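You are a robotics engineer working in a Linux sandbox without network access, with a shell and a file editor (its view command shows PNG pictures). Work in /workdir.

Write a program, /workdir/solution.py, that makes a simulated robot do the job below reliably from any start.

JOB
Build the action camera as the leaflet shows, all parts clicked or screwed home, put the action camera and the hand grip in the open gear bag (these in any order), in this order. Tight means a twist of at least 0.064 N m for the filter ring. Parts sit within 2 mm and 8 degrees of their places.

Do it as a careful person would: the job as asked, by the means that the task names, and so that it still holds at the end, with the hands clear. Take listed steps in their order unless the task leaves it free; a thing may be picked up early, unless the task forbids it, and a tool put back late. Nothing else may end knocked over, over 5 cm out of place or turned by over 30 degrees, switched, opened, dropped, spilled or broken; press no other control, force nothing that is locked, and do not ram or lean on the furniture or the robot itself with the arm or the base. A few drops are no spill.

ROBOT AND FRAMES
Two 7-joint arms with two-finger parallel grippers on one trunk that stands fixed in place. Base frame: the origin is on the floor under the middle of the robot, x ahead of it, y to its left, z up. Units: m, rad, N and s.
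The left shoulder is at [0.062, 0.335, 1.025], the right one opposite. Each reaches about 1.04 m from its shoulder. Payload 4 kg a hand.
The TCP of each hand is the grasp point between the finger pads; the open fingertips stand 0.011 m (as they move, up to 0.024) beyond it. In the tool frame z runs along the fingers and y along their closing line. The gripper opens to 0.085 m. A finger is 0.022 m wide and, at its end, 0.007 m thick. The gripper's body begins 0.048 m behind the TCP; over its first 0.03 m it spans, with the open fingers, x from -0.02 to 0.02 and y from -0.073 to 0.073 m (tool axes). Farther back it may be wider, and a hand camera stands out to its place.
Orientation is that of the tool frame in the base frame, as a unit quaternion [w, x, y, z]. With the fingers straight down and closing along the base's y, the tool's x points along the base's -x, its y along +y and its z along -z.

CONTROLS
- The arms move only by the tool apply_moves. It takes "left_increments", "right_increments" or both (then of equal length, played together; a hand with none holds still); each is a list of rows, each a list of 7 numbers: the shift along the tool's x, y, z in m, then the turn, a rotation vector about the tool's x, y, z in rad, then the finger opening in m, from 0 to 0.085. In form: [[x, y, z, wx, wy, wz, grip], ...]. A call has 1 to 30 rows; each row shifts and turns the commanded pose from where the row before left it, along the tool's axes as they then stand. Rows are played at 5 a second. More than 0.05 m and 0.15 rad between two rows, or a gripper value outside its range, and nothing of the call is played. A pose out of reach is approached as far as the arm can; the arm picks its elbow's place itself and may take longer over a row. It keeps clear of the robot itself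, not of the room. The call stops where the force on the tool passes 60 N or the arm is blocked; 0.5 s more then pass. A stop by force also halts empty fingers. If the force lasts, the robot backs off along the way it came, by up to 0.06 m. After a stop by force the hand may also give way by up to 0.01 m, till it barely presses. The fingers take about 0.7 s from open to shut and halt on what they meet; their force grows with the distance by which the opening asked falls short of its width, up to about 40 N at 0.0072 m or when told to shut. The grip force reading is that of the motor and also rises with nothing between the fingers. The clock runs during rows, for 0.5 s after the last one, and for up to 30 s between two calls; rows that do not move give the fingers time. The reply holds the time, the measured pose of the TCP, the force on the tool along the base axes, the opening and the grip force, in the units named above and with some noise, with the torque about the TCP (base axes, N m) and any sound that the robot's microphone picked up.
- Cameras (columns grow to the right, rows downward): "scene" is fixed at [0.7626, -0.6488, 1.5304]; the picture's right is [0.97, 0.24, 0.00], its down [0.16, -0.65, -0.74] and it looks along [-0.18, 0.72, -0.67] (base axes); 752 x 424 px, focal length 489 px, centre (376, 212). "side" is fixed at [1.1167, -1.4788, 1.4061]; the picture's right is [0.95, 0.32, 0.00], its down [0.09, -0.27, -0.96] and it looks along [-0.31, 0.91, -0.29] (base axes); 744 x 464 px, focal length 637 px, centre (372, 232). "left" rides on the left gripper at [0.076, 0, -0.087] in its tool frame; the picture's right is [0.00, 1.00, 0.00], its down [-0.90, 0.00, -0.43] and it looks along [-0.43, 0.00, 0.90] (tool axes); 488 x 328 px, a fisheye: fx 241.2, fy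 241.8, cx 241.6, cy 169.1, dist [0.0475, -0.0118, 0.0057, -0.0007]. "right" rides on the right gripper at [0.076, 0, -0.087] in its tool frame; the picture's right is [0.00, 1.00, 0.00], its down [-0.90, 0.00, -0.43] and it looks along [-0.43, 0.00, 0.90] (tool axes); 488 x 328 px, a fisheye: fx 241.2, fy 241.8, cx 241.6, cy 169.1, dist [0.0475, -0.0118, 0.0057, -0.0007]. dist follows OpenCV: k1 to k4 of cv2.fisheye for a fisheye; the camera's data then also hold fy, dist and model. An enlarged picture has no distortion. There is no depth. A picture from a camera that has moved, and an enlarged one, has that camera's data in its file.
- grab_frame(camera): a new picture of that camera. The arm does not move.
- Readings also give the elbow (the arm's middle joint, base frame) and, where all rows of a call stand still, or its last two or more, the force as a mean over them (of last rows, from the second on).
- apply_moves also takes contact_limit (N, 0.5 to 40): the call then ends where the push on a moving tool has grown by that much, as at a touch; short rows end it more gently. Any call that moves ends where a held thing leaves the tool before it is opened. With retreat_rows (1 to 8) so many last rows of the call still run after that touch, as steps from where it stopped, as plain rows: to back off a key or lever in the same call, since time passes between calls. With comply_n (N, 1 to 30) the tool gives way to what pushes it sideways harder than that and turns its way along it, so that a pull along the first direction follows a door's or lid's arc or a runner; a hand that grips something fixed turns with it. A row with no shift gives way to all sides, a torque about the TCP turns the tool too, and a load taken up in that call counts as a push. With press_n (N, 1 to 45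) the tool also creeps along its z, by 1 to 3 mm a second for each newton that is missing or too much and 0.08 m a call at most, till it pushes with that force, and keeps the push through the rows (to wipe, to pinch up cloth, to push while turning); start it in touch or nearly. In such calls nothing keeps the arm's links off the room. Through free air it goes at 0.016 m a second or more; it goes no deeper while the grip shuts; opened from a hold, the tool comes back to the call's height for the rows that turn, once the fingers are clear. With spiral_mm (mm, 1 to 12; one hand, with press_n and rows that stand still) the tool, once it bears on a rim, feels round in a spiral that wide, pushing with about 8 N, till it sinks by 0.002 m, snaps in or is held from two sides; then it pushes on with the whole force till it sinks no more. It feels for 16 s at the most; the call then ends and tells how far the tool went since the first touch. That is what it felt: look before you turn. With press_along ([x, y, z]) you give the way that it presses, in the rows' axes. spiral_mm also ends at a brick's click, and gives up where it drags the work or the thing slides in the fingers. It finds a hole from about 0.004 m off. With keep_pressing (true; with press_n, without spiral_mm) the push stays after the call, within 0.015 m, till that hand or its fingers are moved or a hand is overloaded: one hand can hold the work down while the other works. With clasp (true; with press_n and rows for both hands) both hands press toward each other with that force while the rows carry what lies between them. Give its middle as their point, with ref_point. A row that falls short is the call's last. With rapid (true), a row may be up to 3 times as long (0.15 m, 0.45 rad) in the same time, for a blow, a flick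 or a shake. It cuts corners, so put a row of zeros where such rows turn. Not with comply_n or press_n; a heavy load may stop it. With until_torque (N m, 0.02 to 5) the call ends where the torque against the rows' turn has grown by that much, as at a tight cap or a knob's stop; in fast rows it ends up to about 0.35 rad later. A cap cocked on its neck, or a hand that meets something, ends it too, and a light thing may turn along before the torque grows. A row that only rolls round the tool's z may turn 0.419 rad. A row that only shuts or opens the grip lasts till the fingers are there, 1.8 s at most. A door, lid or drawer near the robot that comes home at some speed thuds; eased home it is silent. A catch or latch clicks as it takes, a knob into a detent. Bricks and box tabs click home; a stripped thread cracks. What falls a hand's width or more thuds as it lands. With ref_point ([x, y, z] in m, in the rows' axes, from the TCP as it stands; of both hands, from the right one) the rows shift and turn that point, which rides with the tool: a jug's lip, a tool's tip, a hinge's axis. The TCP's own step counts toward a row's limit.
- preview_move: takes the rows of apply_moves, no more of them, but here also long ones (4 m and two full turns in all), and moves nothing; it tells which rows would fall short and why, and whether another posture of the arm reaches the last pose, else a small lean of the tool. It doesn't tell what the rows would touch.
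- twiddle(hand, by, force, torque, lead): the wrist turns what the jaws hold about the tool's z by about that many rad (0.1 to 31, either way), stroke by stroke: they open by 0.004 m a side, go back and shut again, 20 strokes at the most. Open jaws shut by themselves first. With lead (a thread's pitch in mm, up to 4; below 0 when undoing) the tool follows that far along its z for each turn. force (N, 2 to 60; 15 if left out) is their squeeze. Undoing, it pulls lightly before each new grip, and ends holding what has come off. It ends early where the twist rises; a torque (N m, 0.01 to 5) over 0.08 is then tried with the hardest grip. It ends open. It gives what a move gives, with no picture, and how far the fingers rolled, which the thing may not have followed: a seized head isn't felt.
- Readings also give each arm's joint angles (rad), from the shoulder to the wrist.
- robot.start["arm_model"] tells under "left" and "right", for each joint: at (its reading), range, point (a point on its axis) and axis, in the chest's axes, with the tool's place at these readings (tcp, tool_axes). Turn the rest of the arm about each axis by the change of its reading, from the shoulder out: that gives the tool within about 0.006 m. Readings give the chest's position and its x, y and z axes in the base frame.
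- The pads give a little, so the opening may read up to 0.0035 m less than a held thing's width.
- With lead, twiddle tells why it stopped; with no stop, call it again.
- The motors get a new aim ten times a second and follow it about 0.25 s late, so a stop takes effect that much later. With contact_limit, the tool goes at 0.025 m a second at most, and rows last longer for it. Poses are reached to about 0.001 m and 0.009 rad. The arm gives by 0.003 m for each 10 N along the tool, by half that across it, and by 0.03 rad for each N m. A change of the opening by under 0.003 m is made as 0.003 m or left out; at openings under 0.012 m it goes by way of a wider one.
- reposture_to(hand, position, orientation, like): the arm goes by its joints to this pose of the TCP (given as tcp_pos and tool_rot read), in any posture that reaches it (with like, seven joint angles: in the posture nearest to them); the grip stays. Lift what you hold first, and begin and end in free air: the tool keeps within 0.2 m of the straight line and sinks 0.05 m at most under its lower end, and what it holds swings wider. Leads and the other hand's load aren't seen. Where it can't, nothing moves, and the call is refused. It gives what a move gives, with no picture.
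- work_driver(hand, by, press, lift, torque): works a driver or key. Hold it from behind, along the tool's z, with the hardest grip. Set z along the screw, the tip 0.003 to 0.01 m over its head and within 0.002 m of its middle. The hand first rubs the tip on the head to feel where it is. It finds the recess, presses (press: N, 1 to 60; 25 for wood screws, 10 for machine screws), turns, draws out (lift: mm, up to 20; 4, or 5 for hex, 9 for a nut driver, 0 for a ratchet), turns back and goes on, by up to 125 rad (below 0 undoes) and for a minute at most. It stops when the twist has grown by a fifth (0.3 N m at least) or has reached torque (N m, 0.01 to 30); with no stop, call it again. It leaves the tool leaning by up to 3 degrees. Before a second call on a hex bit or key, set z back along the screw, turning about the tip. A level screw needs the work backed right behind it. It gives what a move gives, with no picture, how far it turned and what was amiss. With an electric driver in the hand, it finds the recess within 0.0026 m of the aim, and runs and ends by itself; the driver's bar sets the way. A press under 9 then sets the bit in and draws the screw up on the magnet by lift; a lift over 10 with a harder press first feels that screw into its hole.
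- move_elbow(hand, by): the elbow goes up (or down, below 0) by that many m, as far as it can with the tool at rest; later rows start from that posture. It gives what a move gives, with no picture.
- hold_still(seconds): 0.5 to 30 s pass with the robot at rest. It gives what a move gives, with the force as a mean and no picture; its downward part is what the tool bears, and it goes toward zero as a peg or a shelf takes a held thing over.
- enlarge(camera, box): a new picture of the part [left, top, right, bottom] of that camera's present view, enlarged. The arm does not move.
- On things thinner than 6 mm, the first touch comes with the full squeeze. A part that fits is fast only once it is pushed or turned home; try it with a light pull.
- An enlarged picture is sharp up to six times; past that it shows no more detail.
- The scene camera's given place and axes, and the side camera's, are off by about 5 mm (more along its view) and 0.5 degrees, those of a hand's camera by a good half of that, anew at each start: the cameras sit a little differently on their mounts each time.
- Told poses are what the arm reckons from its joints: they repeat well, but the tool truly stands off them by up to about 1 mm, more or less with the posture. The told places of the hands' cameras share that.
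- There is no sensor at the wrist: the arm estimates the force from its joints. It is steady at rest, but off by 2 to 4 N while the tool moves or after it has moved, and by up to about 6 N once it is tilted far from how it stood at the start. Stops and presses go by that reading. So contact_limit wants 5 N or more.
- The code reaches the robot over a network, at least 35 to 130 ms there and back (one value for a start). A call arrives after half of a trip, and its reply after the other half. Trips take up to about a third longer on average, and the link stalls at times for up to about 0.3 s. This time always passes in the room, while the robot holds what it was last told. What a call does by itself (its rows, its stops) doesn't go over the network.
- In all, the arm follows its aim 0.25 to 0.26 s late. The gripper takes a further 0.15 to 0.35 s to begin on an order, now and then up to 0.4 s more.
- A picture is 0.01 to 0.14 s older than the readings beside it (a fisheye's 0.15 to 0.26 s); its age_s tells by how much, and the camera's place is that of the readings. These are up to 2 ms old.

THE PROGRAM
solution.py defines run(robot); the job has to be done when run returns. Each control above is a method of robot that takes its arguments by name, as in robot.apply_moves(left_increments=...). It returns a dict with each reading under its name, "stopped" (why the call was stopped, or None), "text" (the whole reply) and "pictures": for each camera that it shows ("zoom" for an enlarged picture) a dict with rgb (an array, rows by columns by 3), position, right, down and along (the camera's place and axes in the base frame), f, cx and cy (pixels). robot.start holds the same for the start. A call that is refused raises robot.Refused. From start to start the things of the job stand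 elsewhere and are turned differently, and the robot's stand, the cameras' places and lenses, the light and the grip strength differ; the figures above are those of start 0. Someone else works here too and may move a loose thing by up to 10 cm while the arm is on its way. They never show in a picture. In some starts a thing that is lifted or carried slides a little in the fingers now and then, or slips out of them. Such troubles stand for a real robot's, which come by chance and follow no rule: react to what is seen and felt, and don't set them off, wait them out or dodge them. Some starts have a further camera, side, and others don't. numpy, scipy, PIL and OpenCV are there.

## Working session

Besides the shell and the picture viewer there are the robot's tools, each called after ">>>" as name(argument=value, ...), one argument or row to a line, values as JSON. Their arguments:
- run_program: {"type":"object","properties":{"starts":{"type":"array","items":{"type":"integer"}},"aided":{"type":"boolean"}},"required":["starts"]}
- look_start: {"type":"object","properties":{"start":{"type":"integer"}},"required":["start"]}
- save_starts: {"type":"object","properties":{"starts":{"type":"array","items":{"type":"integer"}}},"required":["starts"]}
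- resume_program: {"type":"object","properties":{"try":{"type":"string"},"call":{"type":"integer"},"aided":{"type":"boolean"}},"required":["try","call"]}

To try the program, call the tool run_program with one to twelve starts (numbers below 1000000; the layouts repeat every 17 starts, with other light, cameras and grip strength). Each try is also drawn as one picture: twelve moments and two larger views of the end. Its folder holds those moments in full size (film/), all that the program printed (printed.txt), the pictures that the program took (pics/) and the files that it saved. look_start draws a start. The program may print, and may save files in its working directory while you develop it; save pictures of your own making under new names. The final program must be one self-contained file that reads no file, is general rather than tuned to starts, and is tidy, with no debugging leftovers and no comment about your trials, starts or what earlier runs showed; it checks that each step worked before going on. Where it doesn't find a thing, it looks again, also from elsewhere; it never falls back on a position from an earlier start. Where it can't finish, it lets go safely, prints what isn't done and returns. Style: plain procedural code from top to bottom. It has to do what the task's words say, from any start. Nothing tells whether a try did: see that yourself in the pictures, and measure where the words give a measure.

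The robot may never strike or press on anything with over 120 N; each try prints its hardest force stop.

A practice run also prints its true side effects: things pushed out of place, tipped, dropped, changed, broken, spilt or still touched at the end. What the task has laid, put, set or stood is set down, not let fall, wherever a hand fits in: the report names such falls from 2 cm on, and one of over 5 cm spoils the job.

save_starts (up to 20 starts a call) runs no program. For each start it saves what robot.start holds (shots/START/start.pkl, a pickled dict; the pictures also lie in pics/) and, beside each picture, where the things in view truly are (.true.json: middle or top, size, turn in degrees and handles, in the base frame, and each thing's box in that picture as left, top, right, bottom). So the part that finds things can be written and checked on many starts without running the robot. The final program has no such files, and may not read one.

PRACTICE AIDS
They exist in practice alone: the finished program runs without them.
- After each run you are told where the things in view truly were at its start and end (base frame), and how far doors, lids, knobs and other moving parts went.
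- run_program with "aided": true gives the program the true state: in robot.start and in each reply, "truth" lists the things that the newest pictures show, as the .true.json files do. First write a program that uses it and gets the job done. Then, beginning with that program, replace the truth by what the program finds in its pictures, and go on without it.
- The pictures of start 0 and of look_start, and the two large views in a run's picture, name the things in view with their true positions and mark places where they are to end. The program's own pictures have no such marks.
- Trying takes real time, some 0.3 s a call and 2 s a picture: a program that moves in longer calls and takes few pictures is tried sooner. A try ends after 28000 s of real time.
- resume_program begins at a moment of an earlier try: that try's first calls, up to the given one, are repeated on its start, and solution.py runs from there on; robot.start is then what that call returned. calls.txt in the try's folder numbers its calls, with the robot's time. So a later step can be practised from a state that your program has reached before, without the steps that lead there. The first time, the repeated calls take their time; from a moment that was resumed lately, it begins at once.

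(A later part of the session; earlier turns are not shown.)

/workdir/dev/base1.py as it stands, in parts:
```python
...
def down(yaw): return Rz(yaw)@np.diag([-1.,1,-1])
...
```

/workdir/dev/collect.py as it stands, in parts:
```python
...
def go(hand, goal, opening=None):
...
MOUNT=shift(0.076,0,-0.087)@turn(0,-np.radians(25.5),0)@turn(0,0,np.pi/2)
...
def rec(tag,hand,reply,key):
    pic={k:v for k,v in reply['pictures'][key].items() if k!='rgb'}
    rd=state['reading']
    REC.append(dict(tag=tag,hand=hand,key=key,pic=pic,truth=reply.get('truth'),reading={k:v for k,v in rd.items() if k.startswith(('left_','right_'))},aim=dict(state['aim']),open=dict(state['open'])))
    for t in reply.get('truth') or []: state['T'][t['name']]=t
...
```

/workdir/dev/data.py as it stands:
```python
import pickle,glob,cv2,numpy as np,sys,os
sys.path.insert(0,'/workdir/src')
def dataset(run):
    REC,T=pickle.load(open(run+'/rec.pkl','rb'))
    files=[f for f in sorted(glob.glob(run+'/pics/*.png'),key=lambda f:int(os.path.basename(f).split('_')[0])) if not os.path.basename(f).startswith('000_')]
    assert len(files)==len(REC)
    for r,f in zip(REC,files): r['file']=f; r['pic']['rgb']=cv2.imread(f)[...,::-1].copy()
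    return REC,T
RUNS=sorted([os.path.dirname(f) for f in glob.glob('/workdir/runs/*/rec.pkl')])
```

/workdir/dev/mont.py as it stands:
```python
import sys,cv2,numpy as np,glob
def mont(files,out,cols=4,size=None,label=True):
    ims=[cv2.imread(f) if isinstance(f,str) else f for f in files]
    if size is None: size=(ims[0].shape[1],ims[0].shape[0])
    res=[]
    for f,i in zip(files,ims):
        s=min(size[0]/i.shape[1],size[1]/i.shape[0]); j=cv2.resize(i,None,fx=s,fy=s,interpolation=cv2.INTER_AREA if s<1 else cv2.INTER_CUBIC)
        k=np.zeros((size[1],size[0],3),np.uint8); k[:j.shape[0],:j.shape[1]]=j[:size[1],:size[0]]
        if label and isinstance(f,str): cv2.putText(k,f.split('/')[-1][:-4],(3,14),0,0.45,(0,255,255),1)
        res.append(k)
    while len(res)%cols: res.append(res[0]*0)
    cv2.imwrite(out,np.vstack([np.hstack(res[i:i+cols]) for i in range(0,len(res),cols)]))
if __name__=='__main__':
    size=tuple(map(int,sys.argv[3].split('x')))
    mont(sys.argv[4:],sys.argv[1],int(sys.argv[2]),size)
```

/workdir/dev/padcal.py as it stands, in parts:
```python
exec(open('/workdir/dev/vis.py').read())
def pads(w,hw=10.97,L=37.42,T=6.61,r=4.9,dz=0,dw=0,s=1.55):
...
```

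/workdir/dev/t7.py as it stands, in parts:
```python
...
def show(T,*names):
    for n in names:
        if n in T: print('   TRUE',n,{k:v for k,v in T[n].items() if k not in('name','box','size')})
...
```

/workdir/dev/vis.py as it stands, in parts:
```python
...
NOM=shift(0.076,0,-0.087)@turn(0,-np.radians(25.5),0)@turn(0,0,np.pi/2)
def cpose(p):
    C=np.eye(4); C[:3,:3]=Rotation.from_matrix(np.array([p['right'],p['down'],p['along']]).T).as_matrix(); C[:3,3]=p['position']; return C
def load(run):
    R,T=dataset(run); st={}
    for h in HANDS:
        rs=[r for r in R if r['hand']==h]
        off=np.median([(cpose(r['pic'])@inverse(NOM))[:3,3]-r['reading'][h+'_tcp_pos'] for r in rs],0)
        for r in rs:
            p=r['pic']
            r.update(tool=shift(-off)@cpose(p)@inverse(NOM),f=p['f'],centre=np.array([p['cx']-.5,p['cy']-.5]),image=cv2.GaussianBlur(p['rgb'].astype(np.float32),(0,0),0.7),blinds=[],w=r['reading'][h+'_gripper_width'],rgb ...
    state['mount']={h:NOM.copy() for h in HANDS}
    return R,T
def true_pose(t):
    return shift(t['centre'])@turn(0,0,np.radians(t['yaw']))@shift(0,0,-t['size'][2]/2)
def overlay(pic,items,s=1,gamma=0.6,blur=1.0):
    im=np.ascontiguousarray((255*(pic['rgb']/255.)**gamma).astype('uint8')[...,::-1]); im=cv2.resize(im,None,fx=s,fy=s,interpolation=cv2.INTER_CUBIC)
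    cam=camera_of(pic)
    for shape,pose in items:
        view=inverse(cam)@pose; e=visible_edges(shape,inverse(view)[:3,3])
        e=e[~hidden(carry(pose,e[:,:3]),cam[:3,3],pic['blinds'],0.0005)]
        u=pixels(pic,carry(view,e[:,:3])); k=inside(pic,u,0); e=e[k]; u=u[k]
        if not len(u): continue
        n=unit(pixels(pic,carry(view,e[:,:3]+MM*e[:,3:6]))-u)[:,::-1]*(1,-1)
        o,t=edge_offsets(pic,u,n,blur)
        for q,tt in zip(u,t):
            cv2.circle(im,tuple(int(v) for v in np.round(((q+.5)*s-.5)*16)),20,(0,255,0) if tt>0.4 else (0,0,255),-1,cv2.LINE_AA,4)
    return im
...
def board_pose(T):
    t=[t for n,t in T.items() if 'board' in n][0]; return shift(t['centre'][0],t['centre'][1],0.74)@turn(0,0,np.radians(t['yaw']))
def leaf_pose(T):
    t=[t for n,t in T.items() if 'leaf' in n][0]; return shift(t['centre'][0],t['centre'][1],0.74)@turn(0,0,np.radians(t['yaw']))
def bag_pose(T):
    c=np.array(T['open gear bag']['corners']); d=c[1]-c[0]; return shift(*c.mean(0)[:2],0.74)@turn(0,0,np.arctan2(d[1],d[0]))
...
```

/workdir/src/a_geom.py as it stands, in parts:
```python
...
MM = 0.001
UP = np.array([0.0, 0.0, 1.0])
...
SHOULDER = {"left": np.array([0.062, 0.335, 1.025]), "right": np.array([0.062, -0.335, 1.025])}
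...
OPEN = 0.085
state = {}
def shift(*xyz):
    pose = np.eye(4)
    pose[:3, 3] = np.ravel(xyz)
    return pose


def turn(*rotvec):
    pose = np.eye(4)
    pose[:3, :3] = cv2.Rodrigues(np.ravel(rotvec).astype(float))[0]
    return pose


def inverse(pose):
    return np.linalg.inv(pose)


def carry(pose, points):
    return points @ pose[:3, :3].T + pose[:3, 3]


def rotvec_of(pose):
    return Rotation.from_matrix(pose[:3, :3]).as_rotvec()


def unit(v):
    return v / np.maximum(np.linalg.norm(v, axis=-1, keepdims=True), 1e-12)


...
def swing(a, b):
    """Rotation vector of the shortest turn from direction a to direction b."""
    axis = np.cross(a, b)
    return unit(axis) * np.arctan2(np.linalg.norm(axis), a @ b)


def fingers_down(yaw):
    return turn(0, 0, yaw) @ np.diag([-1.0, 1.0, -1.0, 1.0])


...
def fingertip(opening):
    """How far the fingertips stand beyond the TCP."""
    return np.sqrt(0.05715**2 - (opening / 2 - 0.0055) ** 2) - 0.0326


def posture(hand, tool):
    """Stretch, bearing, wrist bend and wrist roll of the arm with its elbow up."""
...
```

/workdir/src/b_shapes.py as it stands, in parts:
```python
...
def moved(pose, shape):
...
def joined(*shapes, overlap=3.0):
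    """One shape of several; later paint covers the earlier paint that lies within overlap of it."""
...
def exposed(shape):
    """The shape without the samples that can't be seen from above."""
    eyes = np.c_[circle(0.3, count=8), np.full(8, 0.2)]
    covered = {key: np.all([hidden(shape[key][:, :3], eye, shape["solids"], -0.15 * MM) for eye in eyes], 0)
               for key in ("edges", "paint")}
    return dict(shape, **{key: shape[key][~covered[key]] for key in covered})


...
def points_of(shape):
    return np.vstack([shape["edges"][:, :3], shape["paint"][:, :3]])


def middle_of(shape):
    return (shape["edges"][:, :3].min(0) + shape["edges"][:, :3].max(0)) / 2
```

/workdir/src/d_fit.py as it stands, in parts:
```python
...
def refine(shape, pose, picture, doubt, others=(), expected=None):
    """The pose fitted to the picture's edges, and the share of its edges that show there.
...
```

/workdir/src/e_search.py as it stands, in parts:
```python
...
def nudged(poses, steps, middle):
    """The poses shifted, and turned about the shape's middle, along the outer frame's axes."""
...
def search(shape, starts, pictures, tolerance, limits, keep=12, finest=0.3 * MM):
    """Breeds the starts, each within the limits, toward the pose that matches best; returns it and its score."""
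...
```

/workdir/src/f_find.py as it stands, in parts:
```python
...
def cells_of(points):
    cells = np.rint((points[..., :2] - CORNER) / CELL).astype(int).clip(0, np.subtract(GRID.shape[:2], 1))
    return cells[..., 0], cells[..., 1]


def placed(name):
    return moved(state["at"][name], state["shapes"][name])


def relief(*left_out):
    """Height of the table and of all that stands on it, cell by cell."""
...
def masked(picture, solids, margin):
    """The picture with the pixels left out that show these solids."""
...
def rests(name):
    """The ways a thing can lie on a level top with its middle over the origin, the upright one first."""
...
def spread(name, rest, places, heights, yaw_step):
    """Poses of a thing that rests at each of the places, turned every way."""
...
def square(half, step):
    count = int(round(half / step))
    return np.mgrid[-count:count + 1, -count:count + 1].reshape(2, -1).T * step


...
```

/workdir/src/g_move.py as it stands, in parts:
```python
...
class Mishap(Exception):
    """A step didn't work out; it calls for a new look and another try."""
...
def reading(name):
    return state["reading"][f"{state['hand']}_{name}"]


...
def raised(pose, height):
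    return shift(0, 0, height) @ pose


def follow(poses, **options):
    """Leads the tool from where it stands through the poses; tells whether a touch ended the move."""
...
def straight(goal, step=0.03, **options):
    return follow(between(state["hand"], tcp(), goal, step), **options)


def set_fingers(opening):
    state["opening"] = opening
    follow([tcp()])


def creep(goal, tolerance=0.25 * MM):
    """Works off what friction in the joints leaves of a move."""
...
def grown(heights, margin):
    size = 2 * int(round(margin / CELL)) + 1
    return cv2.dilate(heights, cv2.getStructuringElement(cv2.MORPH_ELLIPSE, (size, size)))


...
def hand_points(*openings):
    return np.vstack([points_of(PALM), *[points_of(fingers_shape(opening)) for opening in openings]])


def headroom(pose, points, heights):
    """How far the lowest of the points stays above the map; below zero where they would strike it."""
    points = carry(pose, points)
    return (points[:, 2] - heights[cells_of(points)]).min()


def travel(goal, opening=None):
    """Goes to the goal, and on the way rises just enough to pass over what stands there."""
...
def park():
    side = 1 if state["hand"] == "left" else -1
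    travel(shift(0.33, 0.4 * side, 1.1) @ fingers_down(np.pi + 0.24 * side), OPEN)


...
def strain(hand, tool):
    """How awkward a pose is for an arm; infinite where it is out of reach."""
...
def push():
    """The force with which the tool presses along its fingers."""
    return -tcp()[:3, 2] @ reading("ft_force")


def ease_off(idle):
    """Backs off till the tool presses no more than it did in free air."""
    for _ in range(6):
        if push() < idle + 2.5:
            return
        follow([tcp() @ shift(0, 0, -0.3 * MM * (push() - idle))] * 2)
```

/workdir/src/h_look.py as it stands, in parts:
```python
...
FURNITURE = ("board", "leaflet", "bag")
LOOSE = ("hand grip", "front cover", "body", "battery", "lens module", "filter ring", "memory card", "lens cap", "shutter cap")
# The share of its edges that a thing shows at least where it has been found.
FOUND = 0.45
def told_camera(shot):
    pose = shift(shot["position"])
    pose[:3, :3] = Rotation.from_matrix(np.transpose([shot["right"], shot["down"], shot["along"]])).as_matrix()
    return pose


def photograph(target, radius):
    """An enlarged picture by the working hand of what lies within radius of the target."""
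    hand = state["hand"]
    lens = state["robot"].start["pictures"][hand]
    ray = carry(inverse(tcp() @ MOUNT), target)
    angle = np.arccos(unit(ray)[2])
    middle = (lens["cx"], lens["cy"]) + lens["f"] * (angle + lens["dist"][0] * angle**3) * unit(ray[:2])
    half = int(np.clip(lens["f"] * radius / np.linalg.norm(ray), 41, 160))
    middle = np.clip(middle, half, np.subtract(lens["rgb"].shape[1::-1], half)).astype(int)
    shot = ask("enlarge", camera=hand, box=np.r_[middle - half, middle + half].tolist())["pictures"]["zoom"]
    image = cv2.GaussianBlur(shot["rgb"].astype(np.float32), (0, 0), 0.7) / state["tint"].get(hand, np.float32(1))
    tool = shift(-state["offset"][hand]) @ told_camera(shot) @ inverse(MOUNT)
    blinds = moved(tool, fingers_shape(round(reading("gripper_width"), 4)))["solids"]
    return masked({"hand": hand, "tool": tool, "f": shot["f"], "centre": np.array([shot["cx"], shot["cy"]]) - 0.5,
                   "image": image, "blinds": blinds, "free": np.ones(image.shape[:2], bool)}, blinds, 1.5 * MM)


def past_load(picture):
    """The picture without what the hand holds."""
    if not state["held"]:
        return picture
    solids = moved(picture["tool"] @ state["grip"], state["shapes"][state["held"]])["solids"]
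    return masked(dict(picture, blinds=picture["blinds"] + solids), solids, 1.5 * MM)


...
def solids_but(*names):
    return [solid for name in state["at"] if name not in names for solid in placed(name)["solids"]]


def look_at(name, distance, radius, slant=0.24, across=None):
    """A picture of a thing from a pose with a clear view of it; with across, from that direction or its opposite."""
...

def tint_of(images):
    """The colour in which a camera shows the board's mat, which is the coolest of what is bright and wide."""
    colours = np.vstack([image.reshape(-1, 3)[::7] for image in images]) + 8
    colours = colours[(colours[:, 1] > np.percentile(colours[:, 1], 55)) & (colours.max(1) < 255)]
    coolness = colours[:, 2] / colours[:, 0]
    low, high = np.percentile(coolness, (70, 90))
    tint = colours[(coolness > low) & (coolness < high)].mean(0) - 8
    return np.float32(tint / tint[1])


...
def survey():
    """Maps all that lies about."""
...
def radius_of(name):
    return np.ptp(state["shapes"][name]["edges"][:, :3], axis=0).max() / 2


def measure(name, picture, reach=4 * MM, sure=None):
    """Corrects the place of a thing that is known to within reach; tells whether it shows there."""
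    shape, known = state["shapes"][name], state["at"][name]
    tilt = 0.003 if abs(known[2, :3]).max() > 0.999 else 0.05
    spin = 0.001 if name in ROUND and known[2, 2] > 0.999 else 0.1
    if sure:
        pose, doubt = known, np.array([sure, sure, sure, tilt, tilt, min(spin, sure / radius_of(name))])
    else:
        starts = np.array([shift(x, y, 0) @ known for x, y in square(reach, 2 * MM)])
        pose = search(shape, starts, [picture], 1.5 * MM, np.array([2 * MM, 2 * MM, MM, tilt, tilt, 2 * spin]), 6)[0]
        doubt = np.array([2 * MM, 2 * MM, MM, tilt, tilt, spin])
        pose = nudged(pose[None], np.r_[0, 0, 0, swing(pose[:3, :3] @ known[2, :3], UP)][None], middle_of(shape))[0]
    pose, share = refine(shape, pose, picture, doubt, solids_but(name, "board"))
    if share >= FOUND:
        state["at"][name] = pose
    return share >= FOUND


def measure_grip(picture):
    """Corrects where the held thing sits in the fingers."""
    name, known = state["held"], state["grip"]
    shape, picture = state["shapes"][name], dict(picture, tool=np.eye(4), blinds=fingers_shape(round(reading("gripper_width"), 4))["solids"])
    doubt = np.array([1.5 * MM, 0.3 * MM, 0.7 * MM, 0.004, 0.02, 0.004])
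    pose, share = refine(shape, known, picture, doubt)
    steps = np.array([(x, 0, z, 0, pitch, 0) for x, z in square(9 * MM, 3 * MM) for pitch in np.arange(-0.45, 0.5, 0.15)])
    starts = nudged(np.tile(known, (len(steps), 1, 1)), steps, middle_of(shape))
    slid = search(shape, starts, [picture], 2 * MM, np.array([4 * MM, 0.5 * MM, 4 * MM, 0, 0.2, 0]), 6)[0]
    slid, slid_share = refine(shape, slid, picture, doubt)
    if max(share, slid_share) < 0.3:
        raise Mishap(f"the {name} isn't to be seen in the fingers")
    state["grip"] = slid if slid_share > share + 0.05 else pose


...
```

```bash
cd /workdir/src; python3 - <<'E'
s=open('h_look.py').read()
old=s[s.index('def measure(name'):s.index('def measure_grip')]
new='''def measure(name, picture, reach=4 * MM, sure=None):
    """Corrects the place of a thing that is known to within reach, or as sure as given; tells whether it shows there."""
    shape, pose = state["shapes"][name], state["at"][name]
    level = abs(pose[2, :3]).max() > 0.999
    up, tilt = (pose[2, :3].round(), 0.003) if level else (pose[2, :3], 0.05)
    spin = 0.001 if name in ROUND and up[2] == 1 else 0.1
    doubt = np.array([sure, sure, sure, tilt, tilt, sure / 0.05] if sure else [2 * MM, 2 * MM, MM, tilt, tilt, spin])
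    if not sure:
        starts = np.array([shift(x, y, 0) @ pose for x, y in square(reach, 2 * MM)])
        pose = search(shape, starts, [picture], 1.5 * MM, doubt * (1, 1, 1, 1, 1, 2), 6)[0]
    pose = nudged(pose[None], np.r_[0, 0, 0, swing(pose[:3, :3] @ up, UP)][None], middle_of(shape))[0]
    pose, share = refine(shape, pose, picture, doubt, solids_but(name, "board"))
    if share >= FOUND:
        state["at"][name] = pose
    return share >= FOUND


'''
open('h_look.py','w').write(s.replace(old,new))
E
cat > i_plan.py <<'E'


# ---------------------------------------------------------------- planning a move
# A goal is a cost and a pose for the thing; a grasp is the tool's pose in the thing's frame.

# A thing's widths, first the one by which it is fitted; the height of the spot gripped, and how far the fingertips pass it.
GRIPS = {"body": ((47.9, 73.8), 7, 4), "memory card": ((2.0,), 17, 4), "battery": ((40.4, 15), 16, 3),
         "lens module": ((40.8, 36), 16, 3), "front cover": ((47.9, 73.8), 8, 4), "filter ring": ((28.8,), 5, 1.5),
         "lens cap": ((35.4,), 5, 2), "shutter cap": ((13.7,), 5, 2.5), "hand grip": ((33.6,), 85, 8)}
PITCHES = (0, 0.15, 0.3, 0.45, 0.6, 0.8, 1.0, np.pi / 2, 2.35)


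def grasps(name, square_on):
    """The cost, width and pose of each grasp; with square_on, only those with which a part can be fitted."""
    widths, height, depth = GRIPS[name]
    if name == "body" and "front cover" in state["fitted"]:
        height = 26
    count = 12 if name in ROUND else 2 if square_on else 2 * len(widths)
    for k in range(count):
        second = k % len(widths) if count == 4 else 0
        yaw = 2 * np.pi * k / count + (np.pi / 2 if name == "memory card" else 0)
        for pitch in {sign * pitch for pitch in PITCHES[:1 if square_on else None] for sign in (1, -1)}:
            width = widths[second] * MM
            yield (0.3 * min(abs(pitch), 0.5) + 0.3 * second, width, shift(0, 0, height * MM) @ turn(0, 0, yaw)
                   @ turn(0, pitch, 0) @ fingers_down(0) @ shift(0, 0, depth * MM - fingertip(width)))


def opening_for(width):
    return round(min(width + 11 * MM, OPEN), 4)


def effort(hand, tool, width, maps, rise):
    """The cost of having the hand there: for its strain, and for each margin that it doesn't keep."""
    cost = max(strain(hand, tool), strain(hand, raised(tool, rise)))
    if cost == np.inf:
        return cost
    points = hand_points(width, opening_for(width))
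    for heights, penalty in zip(maps, (0.4, 0.8, np.inf)):
        if headroom(tool, points, heights) > MM:
            break
        cost += penalty
    return cost


def choose(name, goals, square_on=False, rise=0.05, without=None):
    """The best hand, width, grasp and goal for moving a thing, or None."""
    heights = relief(name, without)
    maps = [grown(heights, margin * MM) for margin in (10, 6, 2)]
    picks = [(cost + 0.2 * (hand != state["hand"]) + effort(hand, state["at"][name] @ grasp, width, maps, 0.05), hand, width, grasp)
             for hand in HANDS for cost, width, grasp in grasps(name, square_on)]
    least, best = np.inf, None
    for pick_cost, hand, width, grasp in sorted(picks, key=lambda pick: pick[0]):
        for goal_cost, goal in sorted(goals, key=lambda goal: goal[0]):
            if pick_cost + goal_cost >= least:
                break
            cost = pick_cost + goal_cost + effort(hand, goal @ grasp, width, maps, rise)
            if cost < least:
                least, best = cost, (hand, width, grasp, goal)
    return best


def room(blocked):
    return cv2.distanceTransform(np.uint8(~blocked), cv2.DIST_L2, 5) * CELL


def spot_costs(name):
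    """Cell by cell, how bad a place it is for setting the thing down."""
    heights, ground = relief(name), relief(*LOOSE, "holder")
    feet = np.vstack([placed(furniture)["edges"][:, :3] for furniture in FURNITURE])
    feet = np.transpose(cells_of(feet[feet[:, 2] < TABLE + 0.01]))[:, ::-1].astype(np.int32)
    table = cv2.fillConvexPoly(np.zeros(ground.shape, np.uint8), cv2.convexHull(feet), 1) > 0
    radius = 1.2 * radius_of(name) if name != "hand grip" else 0.018
    level = room(~table | (cv2.morphologyEx(ground, cv2.MORPH_GRADIENT, np.ones((3, 3))) > MM)) - radius
    clear = room((heights > ground + MM) | (ground > TABLE + 0.02)) - radius
    from_tall = room(heights > TABLE + 0.07)
    reach = sum((np.linalg.norm(GRID - SHOULDER[hand][:2], axis=2) - 0.6).clip(0) for hand in HANDS)
    cost = 40 * (0.025 - level).clip(0) + 40 * (0.035 - clear).clip(0) + 30 * (0.11 - from_tall).clip(0) + 8 * reach
    cost += 20 * (0.09 - clear).clip(0) if name == "hand grip" else 0.7 * (ground < TABLE + MM)
    return np.where((level > 5 * MM) & (clear > 8 * MM), cost, np.inf)


def free_spots(name):
    """Goals for setting a thing aside: upright if it can be, else lying such that it can be stood up next."""
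    ground, here = relief(*LOOSE, "holder"), state["at"].get(name, tcp())
    cost = spot_costs(name) + 2 * np.linalg.norm(GRID - here[:2, 3], axis=2)
    goals = []
    for _ in range(8):
        cell = np.unravel_index(cost.argmin(), cost.shape)
        outward = unit(np.r_[GRID[cell], 0])
        for rest in rests(name)[:1 if here[2, 2] > 0.7 else 3] if cost[cell] < np.inf else []:
            for yaw in np.arange(12) * np.pi / 6:
                goal = shift(*GRID[cell], ground[cell]) @ turn(0, 0, yaw) @ rest
                goals.append((cost[cell] + (0 if rest[2, 2] > 0.7 else 8 + 3 * abs(goal[:3, 2] @ outward)), goal))
        cost[np.linalg.norm(GRID - GRID[cell], axis=2) < 0.03] = np.inf
    return goals


def obstacle(name, goals, spared, **options):
    """The nearest loose thing without which there would be a way to move this one."""
    others = [other for other in LOOSE if other in state["at"] and other not in (name, "memory card", *spared, *state["packed"])]
    others.sort(key=lambda other: np.linalg.norm(state["at"][other][:3, 3] - state["at"][name][:3, 3]))
    return next((other for other in others if choose(name, goals, without=other, **options)), None)
E
cat > j_handle.py <<'E'


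# ---------------------------------------------------------------- picking up and setting down

def way_out(tool):
    """The direction in which the open fingers leave a thing: as near to upward as their faces allow."""
    return unit(UP - tool[2, 1] * tool[:3, 1])


def backed_off(tool, distance):
    return shift(distance * way_out(tool)) @ tool


def inspect(name):
    return measure(name, photograph(middle_of(placed(name)), radius_of(name) + 0.014))


def pick(name, hand, width, grasp):
    """Takes the thing up; returns False, with nothing touched, if the last look doesn't show it."""
    use(hand)
    travel(backed_off(state["at"][name] @ grasp, 0.035), opening_for(width))
    if not inspect(name):
        return False
    tool = state["at"][name] @ grasp
    creep(backed_off(tool, 0.028), MM)
    if straight(backed_off(tool, 3 * MM), 5 * MM, contact_limit=8):
        raise Mishap(f"the fingers met something on the way to the {name}")
    creep(tool, 0.4 * MM)
    set_fingers(0)
    if abs(reading("gripper_width") - width) > min(3.5 * MM, width / 2):
        raise Mishap(f"the fingers missed the {name}")
    x, _, z = (inverse(tcp()) @ tool)[:3, 3]
    state.update(held=name, width=width, grip=shift(x, 0, z) @ inverse(grasp))
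    pose = state["at"].pop(name)
    if name == "memory card" and state["holder"] is None:
        state["at"]["holder"], state["holder"] = pose, inverse(state["at"]["board"]) @ pose
        state["shapes"][name] = SHAPES[name]
    straight(raised(tcp(), 0.016), 5 * MM)
    return True


def held_pose():
    return tcp() @ state["grip"]


def release():
    state["at"][state["held"]], state["held"] = held_pose(), None
    set_fingers(opening_for(state["width"]))
    straight(backed_off(tcp(), 0.035), 0.01)


def set_down(goal, rise=0.02):
    """Lowers the held thing to the goal till it bears, and lets it go."""
    name = state["held"]
    travel(raised(goal, rise) @ inverse(state["grip"]))
    measure_grip(photograph(carry(held_pose(), middle_of(state["shapes"][name])), radius_of(name) + 0.014))
    tool = goal @ inverse(state["grip"])
    creep(raised(tool, rise - 4 * MM), 0.7 * MM)
    for _ in range(2):
        straight(raised(tool, -0.02), 4 * MM, contact_limit=6)
        if held_pose()[2, 3] < goal[2, 3] + 4 * MM:
            release()
            if not inspect(name):
                locate(name)
            return
        straight(raised(tcp(), 5 * MM))
    raise Mishap(f"the {name} met something on its way down")


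def put_aside(name, spared=()):
    """Moves a thing to a free spot, after whatever is in the way of that."""
    for _ in range(3):
        locate(name)
        goals = free_spots(name)
        choice = choose(name, goals)
        if not choice:
            other = obstacle(name, goals, spared)
            if not other:
                break
            put_aside(other, (name, *spared))
        elif pick(name, *choice[:3]):
            return set_down(choice[3])
    raise Mishap(f"the {name} can't be got at")


def fetch(name, goals_for, **options):
    """Picks a thing up so that it can go to one of its goals, and returns that goal.
    Where there is no such way, the thing or what hinders it is first set down elsewhere."""
    for _ in range(5):
        locate(name)
        goals = goals_for(name)
        choice = choose(name, goals, **options)
        if not choice:
            other = obstacle(name, goals, (), **options)
            put_aside(other or ("body" if name == "memory card" else name), (name,))
        elif pick(name, *choice[:3]):
            return choice[3]
    raise Mishap(f"the {name} can't be got at")


# ---------------------------------------------------------------- building

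# The leaflet's order. For each part, in mm from the body's foot: its place along the body, its height when home,
# the height from which on it has to be in line, and that at which it first bears when it is.
SEATS = {"memory card": (SLOT_X, 4, 14, 4), "battery": (BATTERY_X, 4, 14, 4), "lens module": (LENS_X, 4, 14, 10.7),
         "front cover": (0, 14, 29, 15.3), "filter ring": (LENS_X, 31.5, 40.5, 38.9), "lens cap": (LENS_X, 35, 42, 36),
         "shutter cap": (POST_X, 31, 36.5, 36.4)}
SNAPS = ("lens module", "front cover", "lens cap", "shutter cap")
# Where else to aim, along the tool's x and y in mm, when a part bears on a rim.
SIDESTEPS = ((0, 0), (0, 0), (0.5, 0), (-0.5, 0), (0, 0.4), (0, -0.4), (1, 0), (-1, 0))


def seats(name):
    x, z = SEATS[name][:2]
    count = 12 if name in ROUND else SAME.get(name, 1)
    return [(0, state["at"]["body"] @ shift(x * MM, 0, z * MM) @ turn(0, 0, 2 * np.pi * k / count)) for k in range(count)]


def place_body():
    """Sees to it that the body stands level, with room about it, where both arms work well."""
    for _ in range(3):
        body, costs = state["at"]["body"], spot_costs("body")
        if body[2, 2] > 0.999 and costs[cells_of(body[:3, 3])] < costs.min() + 1.2:
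            return
        put_aside("body")


def height_in_body():
    return (inverse(state["at"]["body"]) @ held_pose())[2, 3] / MM


def press(force, rows=6):
    follow([tcp()] * rows, press_n=force)


def press_home(name):
    """Presses the part in, harder by steps till it snaps; tells whether it is home."""
    state["snapped"] = False
    if name not in SNAPS:
        press(10)
        return True
    for force in (10, 18, 26, 33, 39, 45):
        press(force)
        if state["snapped"]:
            return True
    return False


def insert(name, seat):
    """Lines the held part up with its seat, given in the body's frame, and pushes it in."""
    _, home, entry, bearing = SEATS[name]

    def tool_at(height, x=0, y=0):
        return state["at"]["body"] @ raised(seat, (height - home) * MM) @ inverse(state["grip"]) @ shift(x * MM, y * MM, 0)

    travel(tool_at(56, -radius_of(name) / MM - 15))
    picture = photograph((held_pose()[:3, 3] + middle_of(placed("body"))) / 2, radius_of(name) / 2 + 0.05)
    measure_grip(picture)
    if not measure("body", past_load(picture), 8 * MM):
        raise Mishap("the body isn't where it was seen")
    straight(tool_at(56))
    if straight(tool_at(entry + 5), 5 * MM, contact_limit=8):
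        raise Mishap(f"the {name} met something on its way down")
    for attempt, sidestep in enumerate(SIDESTEPS):
        creep(tool_at(entry + 3), 0.6 * MM)
        picture = photograph((held_pose()[:3, 3] + middle_of(placed("body"))) / 2, 0.046)
        measure_grip(picture)
        measure("body", past_load(picture), sure=None if attempt and name != "front cover" else 0.5 * MM)
        creep(tool_at(entry + 1.5, *sidestep), 0.2 * MM)
        idle = push()
        straight(tool_at(home - 3, *sidestep), 2 * MM, contact_limit=6)
        if height_in_body() < bearing + 1.3 and press_home(name):
            return idle
        ease_off(idle)
        straight(raised(tcp(), (entry + 4 - height_in_body()) * MM), 5 * MM)
    raise Mishap(f"the {name} doesn't go in")


def sits(name, seat, picture, heights=(0,)):
    """The part's pose in the body's frame as the picture shows it, or None where it doesn't show."""
    body, shape = state["at"]["body"], state["shapes"][name]
    fits = [refine(shape, body @ raised(seat, height), picture, np.array([0.4 * MM, 0.4 * MM, 2 * MM, 0.01, 0.01, 0.01]),
                   placed("body")["solids"]) for height in heights]
    pose, share = max(fits, key=lambda fit: fit[1])
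    return inverse(body) @ pose if share >= FOUND else None


def turn_ring(angle):
    """Turns the ring clockwise under a press, whose friction keeps the body still up to well over the twist asked for."""
    start = tcp()
    follow([start @ turn(0, 0, angle * t) for t in np.linspace(0, 1, 13)[1:]], press_n=15)


def body_turn(picture, most):
    """How far the body has turned clockwise about the lens, up to most; its place is corrected."""
    before, shape = state["at"]["body"], state["shapes"]["body"]
    lens = shift(LENS_X * MM, 0, 0)
    starts = np.array([shift(x, y, 0) @ before @ lens @ turn(0, 0, -angle) @ inverse(lens)
                       for angle in np.arange(-0.1, most + 0.1, 0.05) for x, y in square(4 * MM, 2 * MM)])
    state["at"]["body"] = search(shape, starts, [picture], 2 * MM, FLAT * 0.1, 6)[0]
    if not measure("body", picture, sure=MM):
        raise Mishap("the body isn't where it was seen")
    return -rotvec_of(inverse(before) @ state["at"]["body"])[2]


def screw_ring(seat, idle):
    """Screws the ring on, stroke by stroke, till it is down and takes the body round with it."""
    name, width, grip = "filter ring", state["width"], state["grip"]
    for _ in range(10):
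        turned = 0
        while turned < 0.15 and posture(state["hand"], tcp())[3] > -1.9:
            angle = min(1.5, posture(state["hand"], tcp())[3] + 2.3)
            turn_ring(angle)
            turned = body_turn(past_load(photograph(middle_of(placed("body")), 0.055)), angle)
        ease_off(idle)
        release()
        del state["at"][name]
        x, y, _ = held_pose()[:3, 3] - SHOULDER[state["hand"]]
        travel(shift(tcp()[:3, 3]) @ fingers_down(np.arctan2(y, x) + np.pi + 2.2))
        picture = photograph(middle_of(placed("body")), 0.05)
        measure("body", picture)
        ring = sits(name, seat, picture, np.arange(0, 9, 1.5) * MM)
        if ring is None:
            raise Mishap("the filter ring isn't on the lens")
        if turned >= 0.15 and ring[2, 3] < seat[2, 3] + MM:
            return
        tool = shift((state["at"]["body"] @ ring)[:3, 3] - (tcp() @ grip)[:3, 3]) @ tcp()
        if straight(raised(tool, 3 * MM), 5 * MM, contact_limit=8):
            raise Mishap("the fingers met something on the way to the filter ring")
        creep(tool, 0.5 * MM)
        idle = push()
        set_fingers(0)
        state.update(held=name, width=width, grip=grip)
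        press(15, 4)
    raise Mishap("the filter ring doesn't screw down")


def fit(name):
    place_body()
    goal = fetch(name, seats, square_on=True)
    seat = inverse(state["at"]["body"]) @ goal
    idle = insert(name, seat)
    if name == "filter ring":
        screw_ring(seat, idle)
    else:
        ease_off(idle)
        release()
        del state["at"][name]
    loose_shape = state["shapes"]["body"]
    state["shapes"]["body"] = exposed(joined(loose_shape, moved(seat, SHAPES[name]), overlap=0))
    picture = photograph(middle_of(placed("body")), 0.052)
    found = measure("body", picture, 8 * MM)
    whole_shape, state["shapes"]["body"] = state["shapes"]["body"], loose_shape
    pose = sits(name, seat, picture, np.arange(0, 9, 1.5) * MM) if found else None
    if pose is None or np.linalg.norm(pose[:3, 3] - seat[:3, 3]) > 1.5 * MM:
        raise Mishap(f"the {name} doesn't sit in its place")
    state["shapes"]["body"] = whole_shape
    state["fitted"].append(name)


# ---------------------------------------------------------------- packing

def locate_bag():
    picture = look_at("bag", 0.36, 0.17)
    known = state["at"]["bag"]
    starts = spread("bag", np.eye(4), known[:2, 3] + square(0.12, 0.015), np.full(GRID.shape[:2], TABLE), 0.15)
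    pose, score = search(SHAPES["bag"], starts, [masked(picture, solids_but("bag", *state["packed"]), 2 * MM)], 0.008, FLAT * 0.3, finest=0.6 * MM)
    if score < 0.05:
        raise Mishap("the bag isn't where it was seen")
    state["at"]["bag"] = pose


def bag_spots(name):
    """Goals on the bag's floor: for the camera across its middle, for the hand grip beside that."""
    bag, heights = state["at"]["bag"], grown(relief(name), 6 * MM)
    if name == "body":
        places = [(x, y, z, side * np.pi / 2) for x in (-6, 0, 6) for y in (-6, 0, 6) for z in (0, 6, 12) for side in (1, -1)]
    else:
        places = [(x * side, y, 0, yaw) for x in (46, 52) for side in (1, -1) for y in (-6, 0, 6) for yaw in (0, np.pi / 12)]
    goals = [(0.25 * z + 0.01 * abs(y), bag @ shift(x * MM, y * MM, (z + 3) * MM) @ turn(0, 0, yaw)) for x, y, z, yaw in places]
    return [(cost, goal) for cost, goal in goals if headroom(goal, points_of(state["shapes"][name]), heights) > -2 * MM]


def pack(name):
    locate_bag()
    goal = fetch(name, bag_spots, rise=0.145)
    # The leaflet stands beside the bag, so the way leads in from the board's side.
    bag = state["at"]["bag"]
    front = bag[:3, 1] * np.sign(bag[:3, 1] @ (state["at"]["board"] - bag)[:3, 3])
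    travel(shift(0.17 * front + 0.05 * UP) @ goal @ inverse(state["grip"]))
    set_down(goal, 0.14)
    straight(raised(tcp(), 0.085))
    straight(shift(0.17 * front) @ tcp())
    state["packed"].append(name)


# ---------------------------------------------------------------- the job

def recover():
    """Frees the hand and lifts it clear."""
    if state["held"]:
        straight(raised(tcp(), 0.02))
        goal = min(free_spots(state["held"]), key=lambda goal: goal[0] + strain(state["hand"], goal[1] @ inverse(state["grip"])))[1]
        set_down(state["at"]["holder"] if state["held"] == "memory card" else goal)
    else:
        set_fingers(min(reading("gripper_width") + 0.01, OPEN))
        straight(raised(tcp(), 0.04))


def run(robot):
    state.update(robot=robot, reading=robot.start, hand="left", opening=OPEN, held=None, holder=None, at={}, tint={},
                 calibrated=[], fitted=[], packed=[], mount={hand: MOUNT for hand in HANDS},
                 shapes=dict(SHAPES, **{"memory card": joined(SHAPES["holder"], SHAPES["memory card"])}),
                 offset={hand: (told_camera(robot.start["pictures"][hand]) @ inverse(MOUNT))[:3, 3] - robot.start[hand + "_tcp_pos"]
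                         for hand in HANDS})
    use("right")
    work(robot)


def work(robot):
    steps = [(fit, name) for name in SEATS if name not in state["fitted"]] + [(pack, name) for name in ("body", "hand grip") if name not in state["packed"]]
    mapped = bool(state["at"])
    mishaps = 0
    while steps and mishaps < 8:
        step, name = steps[0]
        try:
            if not mapped:
                if mishaps:
                    recover()
                survey()
                locate("body")
                mapped = True
            step(name)
            steps.pop(0)
        except (Mishap, robot.Refused) as mishap:
            print(f"{name}: {mishap}")
            mapped, mishaps = False, mishaps + 1
    if steps:
        recover()
    park()
    print("not done: " + ", ".join(f"{step.__name__} the {name}" for step, name in steps) if steps else "done")
E
cd ../dev; cat > plan1.py <<'E'
import sys,glob,json,time
for _f in sorted(glob.glob('/workdir/src/[a-j]_*.py')): exec(compile(open(_f).read(),_f,'exec'))
import pickle
np.set_printoptions(precision=3,suppress=True,linewidth=200)
exec(open('/workdir/dev/vis.py').read().split('def cpose')[0].split('for _f')[0])
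src=open('/workdir/dev/vis.py').read(); exec(src[src.index('def true_pose'):src.index('def overlay')]); exec(src[src.index('TRUE='):src.index('def tint_of')])
CL=pickle.load(open('/workdir/dev/closeups.pkl','rb'))
def locate(name): pass
def locate_bag(): pass
def pick(name,hand,width,grasp):
    state['hand']=hand; t=state['at'][name]@grasp; state.update(held=name,width=width,grip=inverse(grasp)); pose=state['at'].pop(name)
    if name=='memory card': state['at']['holder']=pose; state['shapes'][name]=SHAPES[name]
    maps=[grown(relief(),m*MM) for m in(10,6,2)]
    LOG.append(f"{name.split()[-1][:4]}:{hand[0]} b{np.arccos(-grasp[2,2]):.1f} e{effort(hand,t,width,maps,0.05):.1f}"); return True
def tcp(): return np.eye(4)
def set_down(goal,rise=0.05):
    maps=[grown(relief(),m*MM) for m in(10,6,2)]
    LOG[-1]+=f">({goal[0,3]:.2f},{goal[1,3]:.2f},{goal[2,3]:.3f}{'L' if goal[2,2]<.7 else ''}) e{effort(state['hand'],goal@inverse(state['grip']),state['width'],maps,rise):.1f}"
    state['at'][state['held']]=goal; state['held']=None
for run in RUNS[int(sys.argv[1]):int(sys.argv[2])]:
    REC,T=pickle.load(open(run+'/rec.pkl','rb')); LOG=[]; t0=time.time()
    state.update(hand='right',held=None,holder=None,fitted=[],packed=[],shapes=dict(SHAPES, **{"memory card": joined(SHAPES["holder"], SHAPES["memory card"])}))
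    state['at']={'board':board_pose(T),'leaflet':leaf_pose(T)@shift(0,-0.096,0),'bag':bag_pose(T),**CL[run[-2:]]}
    try:
        for name in SEATS:
            place_body(); goal=fetch(name,seats,square_on=True); set_down(goal); LOG[-1]=LOG[-1].split('>')[0]+'>'+LOG[-1].split()[-1]
            del state['at'][name]; state['fitted'].append(name)
            state['shapes']['body']=exposed(joined(state['shapes']['body'],moved(inverse(state['at']['body'])@goal,SHAPES[name]),overlap=0))
        for name in('body','hand grip'):
            set_down(fetch(name,bag_spots,rise=0.145),0.145); state['packed'].append(name)
    except Mishap as m: LOG.append('FAIL '+str(m))
    print(int(run[-2:])%17,' | '.join(LOG),f'{time.time()-t0:.0f}s',flush=True)
E
cat par.sh; ls /tmp/s3_*.pkl; python3 - <<'E'
import pickle,glob
C={}
for f in glob.glob('/tmp/s3_*.pkl'):
    for o in pickle.load(open(f,'rb')):
        if o['tag'] in('far ','near'): C.setdefault(o['run'],{})[o['name']]=o['B'] if o['qb']>o['qa']+0.2 else o['A']
print(len(C),{len(v) for v in C.values()}); pickle.dump(C,open('closeups.pkl','wb'))
E
```

```text
(python3 $1 0 9 $2 $3 > /tmp/a.txt 2>&1 &  python3 $1 9 17 $2 $3 > /tmp/b.txt 2>&1; wait); cat /tmp/a.txt /tmp/b.txt
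/tmp/s3_0.pkl
/tmp/s3_9.pkl
17 {9}
```

```bash
cd /workdir/dev; export OMP_NUM_THREADS=1; time sh par.sh plan1.py
```

```text
0 body:r b0.2 e0.0>(0.56,-0.01,0.749) e0.0 | card:r b0.0 e0.3>e0.0 | batt:l b0.0 e0.0>e1.2 | modu:l b0.6 e0.2>(0.64,-0.06,0.749) e0.5 | modu:r b0.0 e0.4>e0.5 | cove:r b0.3 e0.4>(0.65,-0.05,0.749) e0.1 | cove:r b0.0 e0.6>e1.3 | ring:r b0.0 e0.0>e1.2 | cap:r b0.0 e0.3>e1.2 | cap:r b0.0 e0.0>e1.3 | body:l b0.0 e0.0>(0.65,0.35,0.743) e0.0 | grip:l b0.0 e0.0>(0.62,0.39,0.743) e1.2 8s
1 body:r b0.0 e0.0>(0.52,-0.05,0.749) e0.0 | card:r b0.0 e0.0>e0.1 | batt:r b1.6 e0.5>(0.44,0.01,0.757L) e0.0 | batt:r b1.6 e0.0>(0.44,0.02,0.757L) e0.0 | batt:r b1.6 e0.0>(0.43,0.03,0.757L) e0.0 | batt:r b1.6 e0.0>(0.44,0.01,0.757L) e0.0 | batt:r b1.6 e0.0>(0.44,0.02,0.757L) e0.0 | FAIL the battery can't be got at 6s
2 card:r b0.0 e0.0>e0.0 | batt:r b0.0 e0.0>e1.3 | modu:r b0.0 e0.0>e0.1 | cove:r b0.0 e0.1>e1.3 | ring:l b0.0 e0.0>e1.2 | cap:l b0.0 e0.0>e1.2 | cap:l b0.0 e0.0>e1.2 | body:l b0.0 e0.0>(0.70,0.18,0.743) e1.0 | grip:l b0.0 e0.0>(0.71,0.24,0.743) e2.5 4s
3 card:r b0.0 e0.4>e0.4 | batt:r b0.0 e0.1>e0.9 | modu:r b0.0 e0.0>e0.5 | body:r b0.2 e0.0>(0.62,-0.03,0.749) e0.0 | cove:r b0.0 e1.2>e1.6 | ring:r b0.0 e0.0>e1.6 | cap:r b0.0 e0.8>e1.6 | cap:r b0.0 e0.0>e1.6 | body:l b0.0 e0.7>(0.69,0.31,0.743) e0.5 | grip:l b0.0 e0.0>(0.65,0.35,0.743) e1.5 6s
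4 card:r b0.0 e0.0>e0.1 | batt:l b0.0 e0.1>e1.0 | modu:r b0.0 e0.4>e0.0 | cove:r b0.0 e0.8>e1.2 | ring:r b0.0 e0.0>e1.2 | cap:r b0.0 e0.3>e1.2 | cap:r b0.0 e0.0>e1.2 | body:l b0.0 e0.5>(0.65,0.28,0.743) e0.1 | grip:l b0.0 e0.1>(0.62,0.32,0.743) e1.2 5s
5 card:r b0.0 e0.0>e0.0 | batt:r b0.0 e0.4>e1.2 | modu:r b0.0 e0.1>e0.0 | cove:r b0.0 e0.0>e1.2 | ring:r b0.0 e0.0>e1.2 | cap:r b0.0 e0.0>e1.2 | cap:r b0.0 e0.0>e1.2 | body:l b0.0 e0.0>(0.70,0.18,0.743) e1.0 | grip:l b0.0 e0.0>(0.71,0.24,0.743) e2.5 4s
6 card:r b0.0 e0.9>e0.5 | batt:r b0.0 e0.1>e0.6 | modu:r b0.0 e0.1>e0.4 | body:r b0.0 e0.0>(0.60,-0.07,0.749) e0.0 | cove:r b0.5 e0.3>(0.67,-0.13,0.749) e0.3 | cove:r b0.0 e0.3>e1.2 | ring:r b0.0 e0.5>e1.2 | cap:r b0.0 e1.3>e1.2 | cap:r b0.0 e0.8>e1.3 | body:l b0.3 e0.6>(0.73,0.28,0.743) e0.9 | grip:l b0.0 e0.0>(0.69,0.32,0.743) e2.0 6s
7 card:r b0.0 e0.0>e0.0 | batt:l b0.0 e0.4>e1.2 | modu:r b0.0 e0.0>e0.1 | cove:r b0.0 e0.1>e1.3 | ring:r b0.0 e0.0>e1.2 | cap:l b0.0 e0.2>e1.2 | cap:l b0.0 e0.0>e1.2 | body:l b0.0 e0.0>(0.70,0.18,0.743) e1.0 | grip:l b0.8 e0.6>(0.43,-0.03,0.749) e0.9 | grip:l b0.0 e0.1>(0.71,0.24,0.743) e2.5 4s
8 body:r b0.2 e0.0>(0.61,-0.08,0.749) e0.0 | card:r b0.0 e0.5>e0.0 | batt:r b0.0 e0.1>e1.3 | modu:r b0.0 e0.3>e0.5 | cove:r b0.5 e0.3>(0.51,0.00,0.749) e0.4 | cove:r b0.0 e0.0>e1.3 | ring:r b0.0 e0.6>e1.2 | cap:r b0.0 e1.2>e1.2 | cap:r b0.0 e0.5>e1.2 | body:l b0.0 e1.0>(0.72,0.28,0.743) e1.1 | grip:l b0.0 e0.0>(0.69,0.32,0.743) e2.0 6s
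9 grip:r b0.0 e0.0>(0.42,0.00,0.749) e0.0 | card:r b0.0 e0.0>e0.0 | batt:l b0.0 e0.1>e0.8 | modu:r b0.0 e0.1>e0.4 | cove:r b0.0 e1.0>e1.2 | ring:r b0.0 e0.0>e1.2 | cap:r b0.0 e0.2>e1.2 | cap:r b0.0 e0.0>e1.2 | body:l b0.0 e0.3>(0.65,0.28,0.743) e0.1 | grip:l b0.0 e0.0>(0.62,0.32,0.743) e1.2 7s
10 body:r b0.0 e0.1>(0.47,0.02,0.749) e0.0 | card:l b0.0 e0.0>e0.0 | batt:l b0.0 e0.1>e0.5 | modu:l b0.0 e0.0>e0.1 | cove:r b0.0 e0.6>e1.2 | ring:r b0.0 e0.0>e1.2 | cap:r b0.0 e0.0>e1.2 | cap:r b0.0 e0.0>e1.2 | body:l b0.3 e0.2>(0.81,0.18,0.755) e1.6 | grip:l b0.0 e0.0>(0.45,-0.00,0.749) e0.0 | grip:l b0.0 e0.0>(0.45,-0.00,0.749) e0.0 | grip:l b0.0 e0.0>(0.45,-0.00,0.749) e0.0 | grip:l b0.0 e0.0>(0.45,-0.00,0.749) e0.0 | grip:l b0.0 e0.0>(0.45,-0.00,0.749) e0.0 | FAIL the hand grip can't be got at 8s
11 body:r b0.2 e0.4>(0.58,0.00,0.749) e0.0 | grip:l b0.0 e0.0>(0.49,0.08,0.749) e0.0 | card:l b0.0 e0.1>e0.5 | batt:l b1.6 e0.7>(0.63,0.04,0.757L) e0.8 | batt:l b1.6 e0.7>(0.63,0.04,0.757L) e0.7 | batt:l b1.6 e0.7>(0.63,0.04,0.757L) e0.7 | batt:l b1.6 e0.7>(0.63,0.04,0.757L) e0.7 | batt:l b1.6 e0.7>(0.63,0.04,0.757L) e0.7 | FAIL the battery can't be got at 7s
12 body:r b0.0 e0.1>(0.59,-0.13,0.749) e0.0 | card:r b0.0 e0.0>e0.1 | batt:r b0.0 e0.0>e0.4 | modu:r b0.0 e1.0>e0.0 | cove:r b0.0 e1.3>e1.2 | ring:r b0.0 e0.0>e1.2 | cap:r b0.0 e0.2>e1.2 | cap:r b0.0 e0.0>e1.2 | body:l b0.0 e1.3>(0.65,0.28,0.743) e0.1 | grip:l b0.0 e0.0>(0.62,0.32,0.743) e1.2 7s
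13 card:r b0.0 e0.4>e0.2 | batt:l b0.0 e0.4>e2.6 | modu:r b0.0 e0.1>e0.7 | cove:r b0.0 e1.6>e1.7 | ring:r b0.0 e0.0>e2.0 | cap:r b0.0 e0.8>e2.0 | cap:r b0.0 e0.2>e1.5 | body:l b0.2 e1.3>(0.69,0.31,0.743) e0.3 | grip:l b0.0 e0.0>(0.65,0.35,0.743) e1.5 4s
14 body:r b0.0 e0.9>(0.61,-0.08,0.749) e0.0 | grip:r b0.0 e0.0>(0.46,0.04,0.749) e0.0 | card:r b0.0 e0.4>e0.4 | batt:r b0.0 e1.3>e0.4 | modu:r b0.0 e1.0>e0.0 | cove:r b0.0 e1.5>e1.2 | ring:r b0.0 e0.0>e1.2 | cap:r b0.0 e0.6>e1.2 | cap:r b0.0 e0.5>e1.4 | body:l b0.2 e1.0>(0.69,0.31,0.743) e0.3 | grip:l b0.0 e0.0>(0.65,0.35,0.743) e1.5 7s
15 body:r b0.0 e0.0>(0.48,-0.03,0.749) e0.0 | card:r b0.0 e0.0>e0.1 | batt:r b0.0 e0.0>e0.4 | modu:r b0.0 e0.5>e0.0 | cove:r b0.0 e0.9>e1.2 | ring:r b0.0 e0.0>e1.2 | cap:r b0.0 e1.0>e1.2 | cap:r b0.0 e0.0>e1.2 | body:l b0.2 e0.1>(0.69,0.25,0.743) e0.5 | grip:l b0.0 e0.0>(0.65,0.28,0.743) e1.6 7s
16 body:r b0.0 e0.0>(0.57,-0.04,0.749) e0.0 | card:l b0.0 e0.1>e0.1 | batt:r b0.0 e0.0>e0.4 | modu:r b0.0 e1.1>e0.0 | cove:r b0.0 e1.1>e1.2 | ring:r b0.0 e0.0>e1.2 | cap:r b0.0 e0.8>e1.2 | cap:r b0.0 e1.1>e1.2 | body:l b0.2 e0.2>(0.69,0.31,0.743) e0.3 | grip:l b0.0 e0.0>(0.65,0.35,0.743) e1.5 5s
real	0m52.320s
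user	1m38.146s
sys	0m3.967s
```

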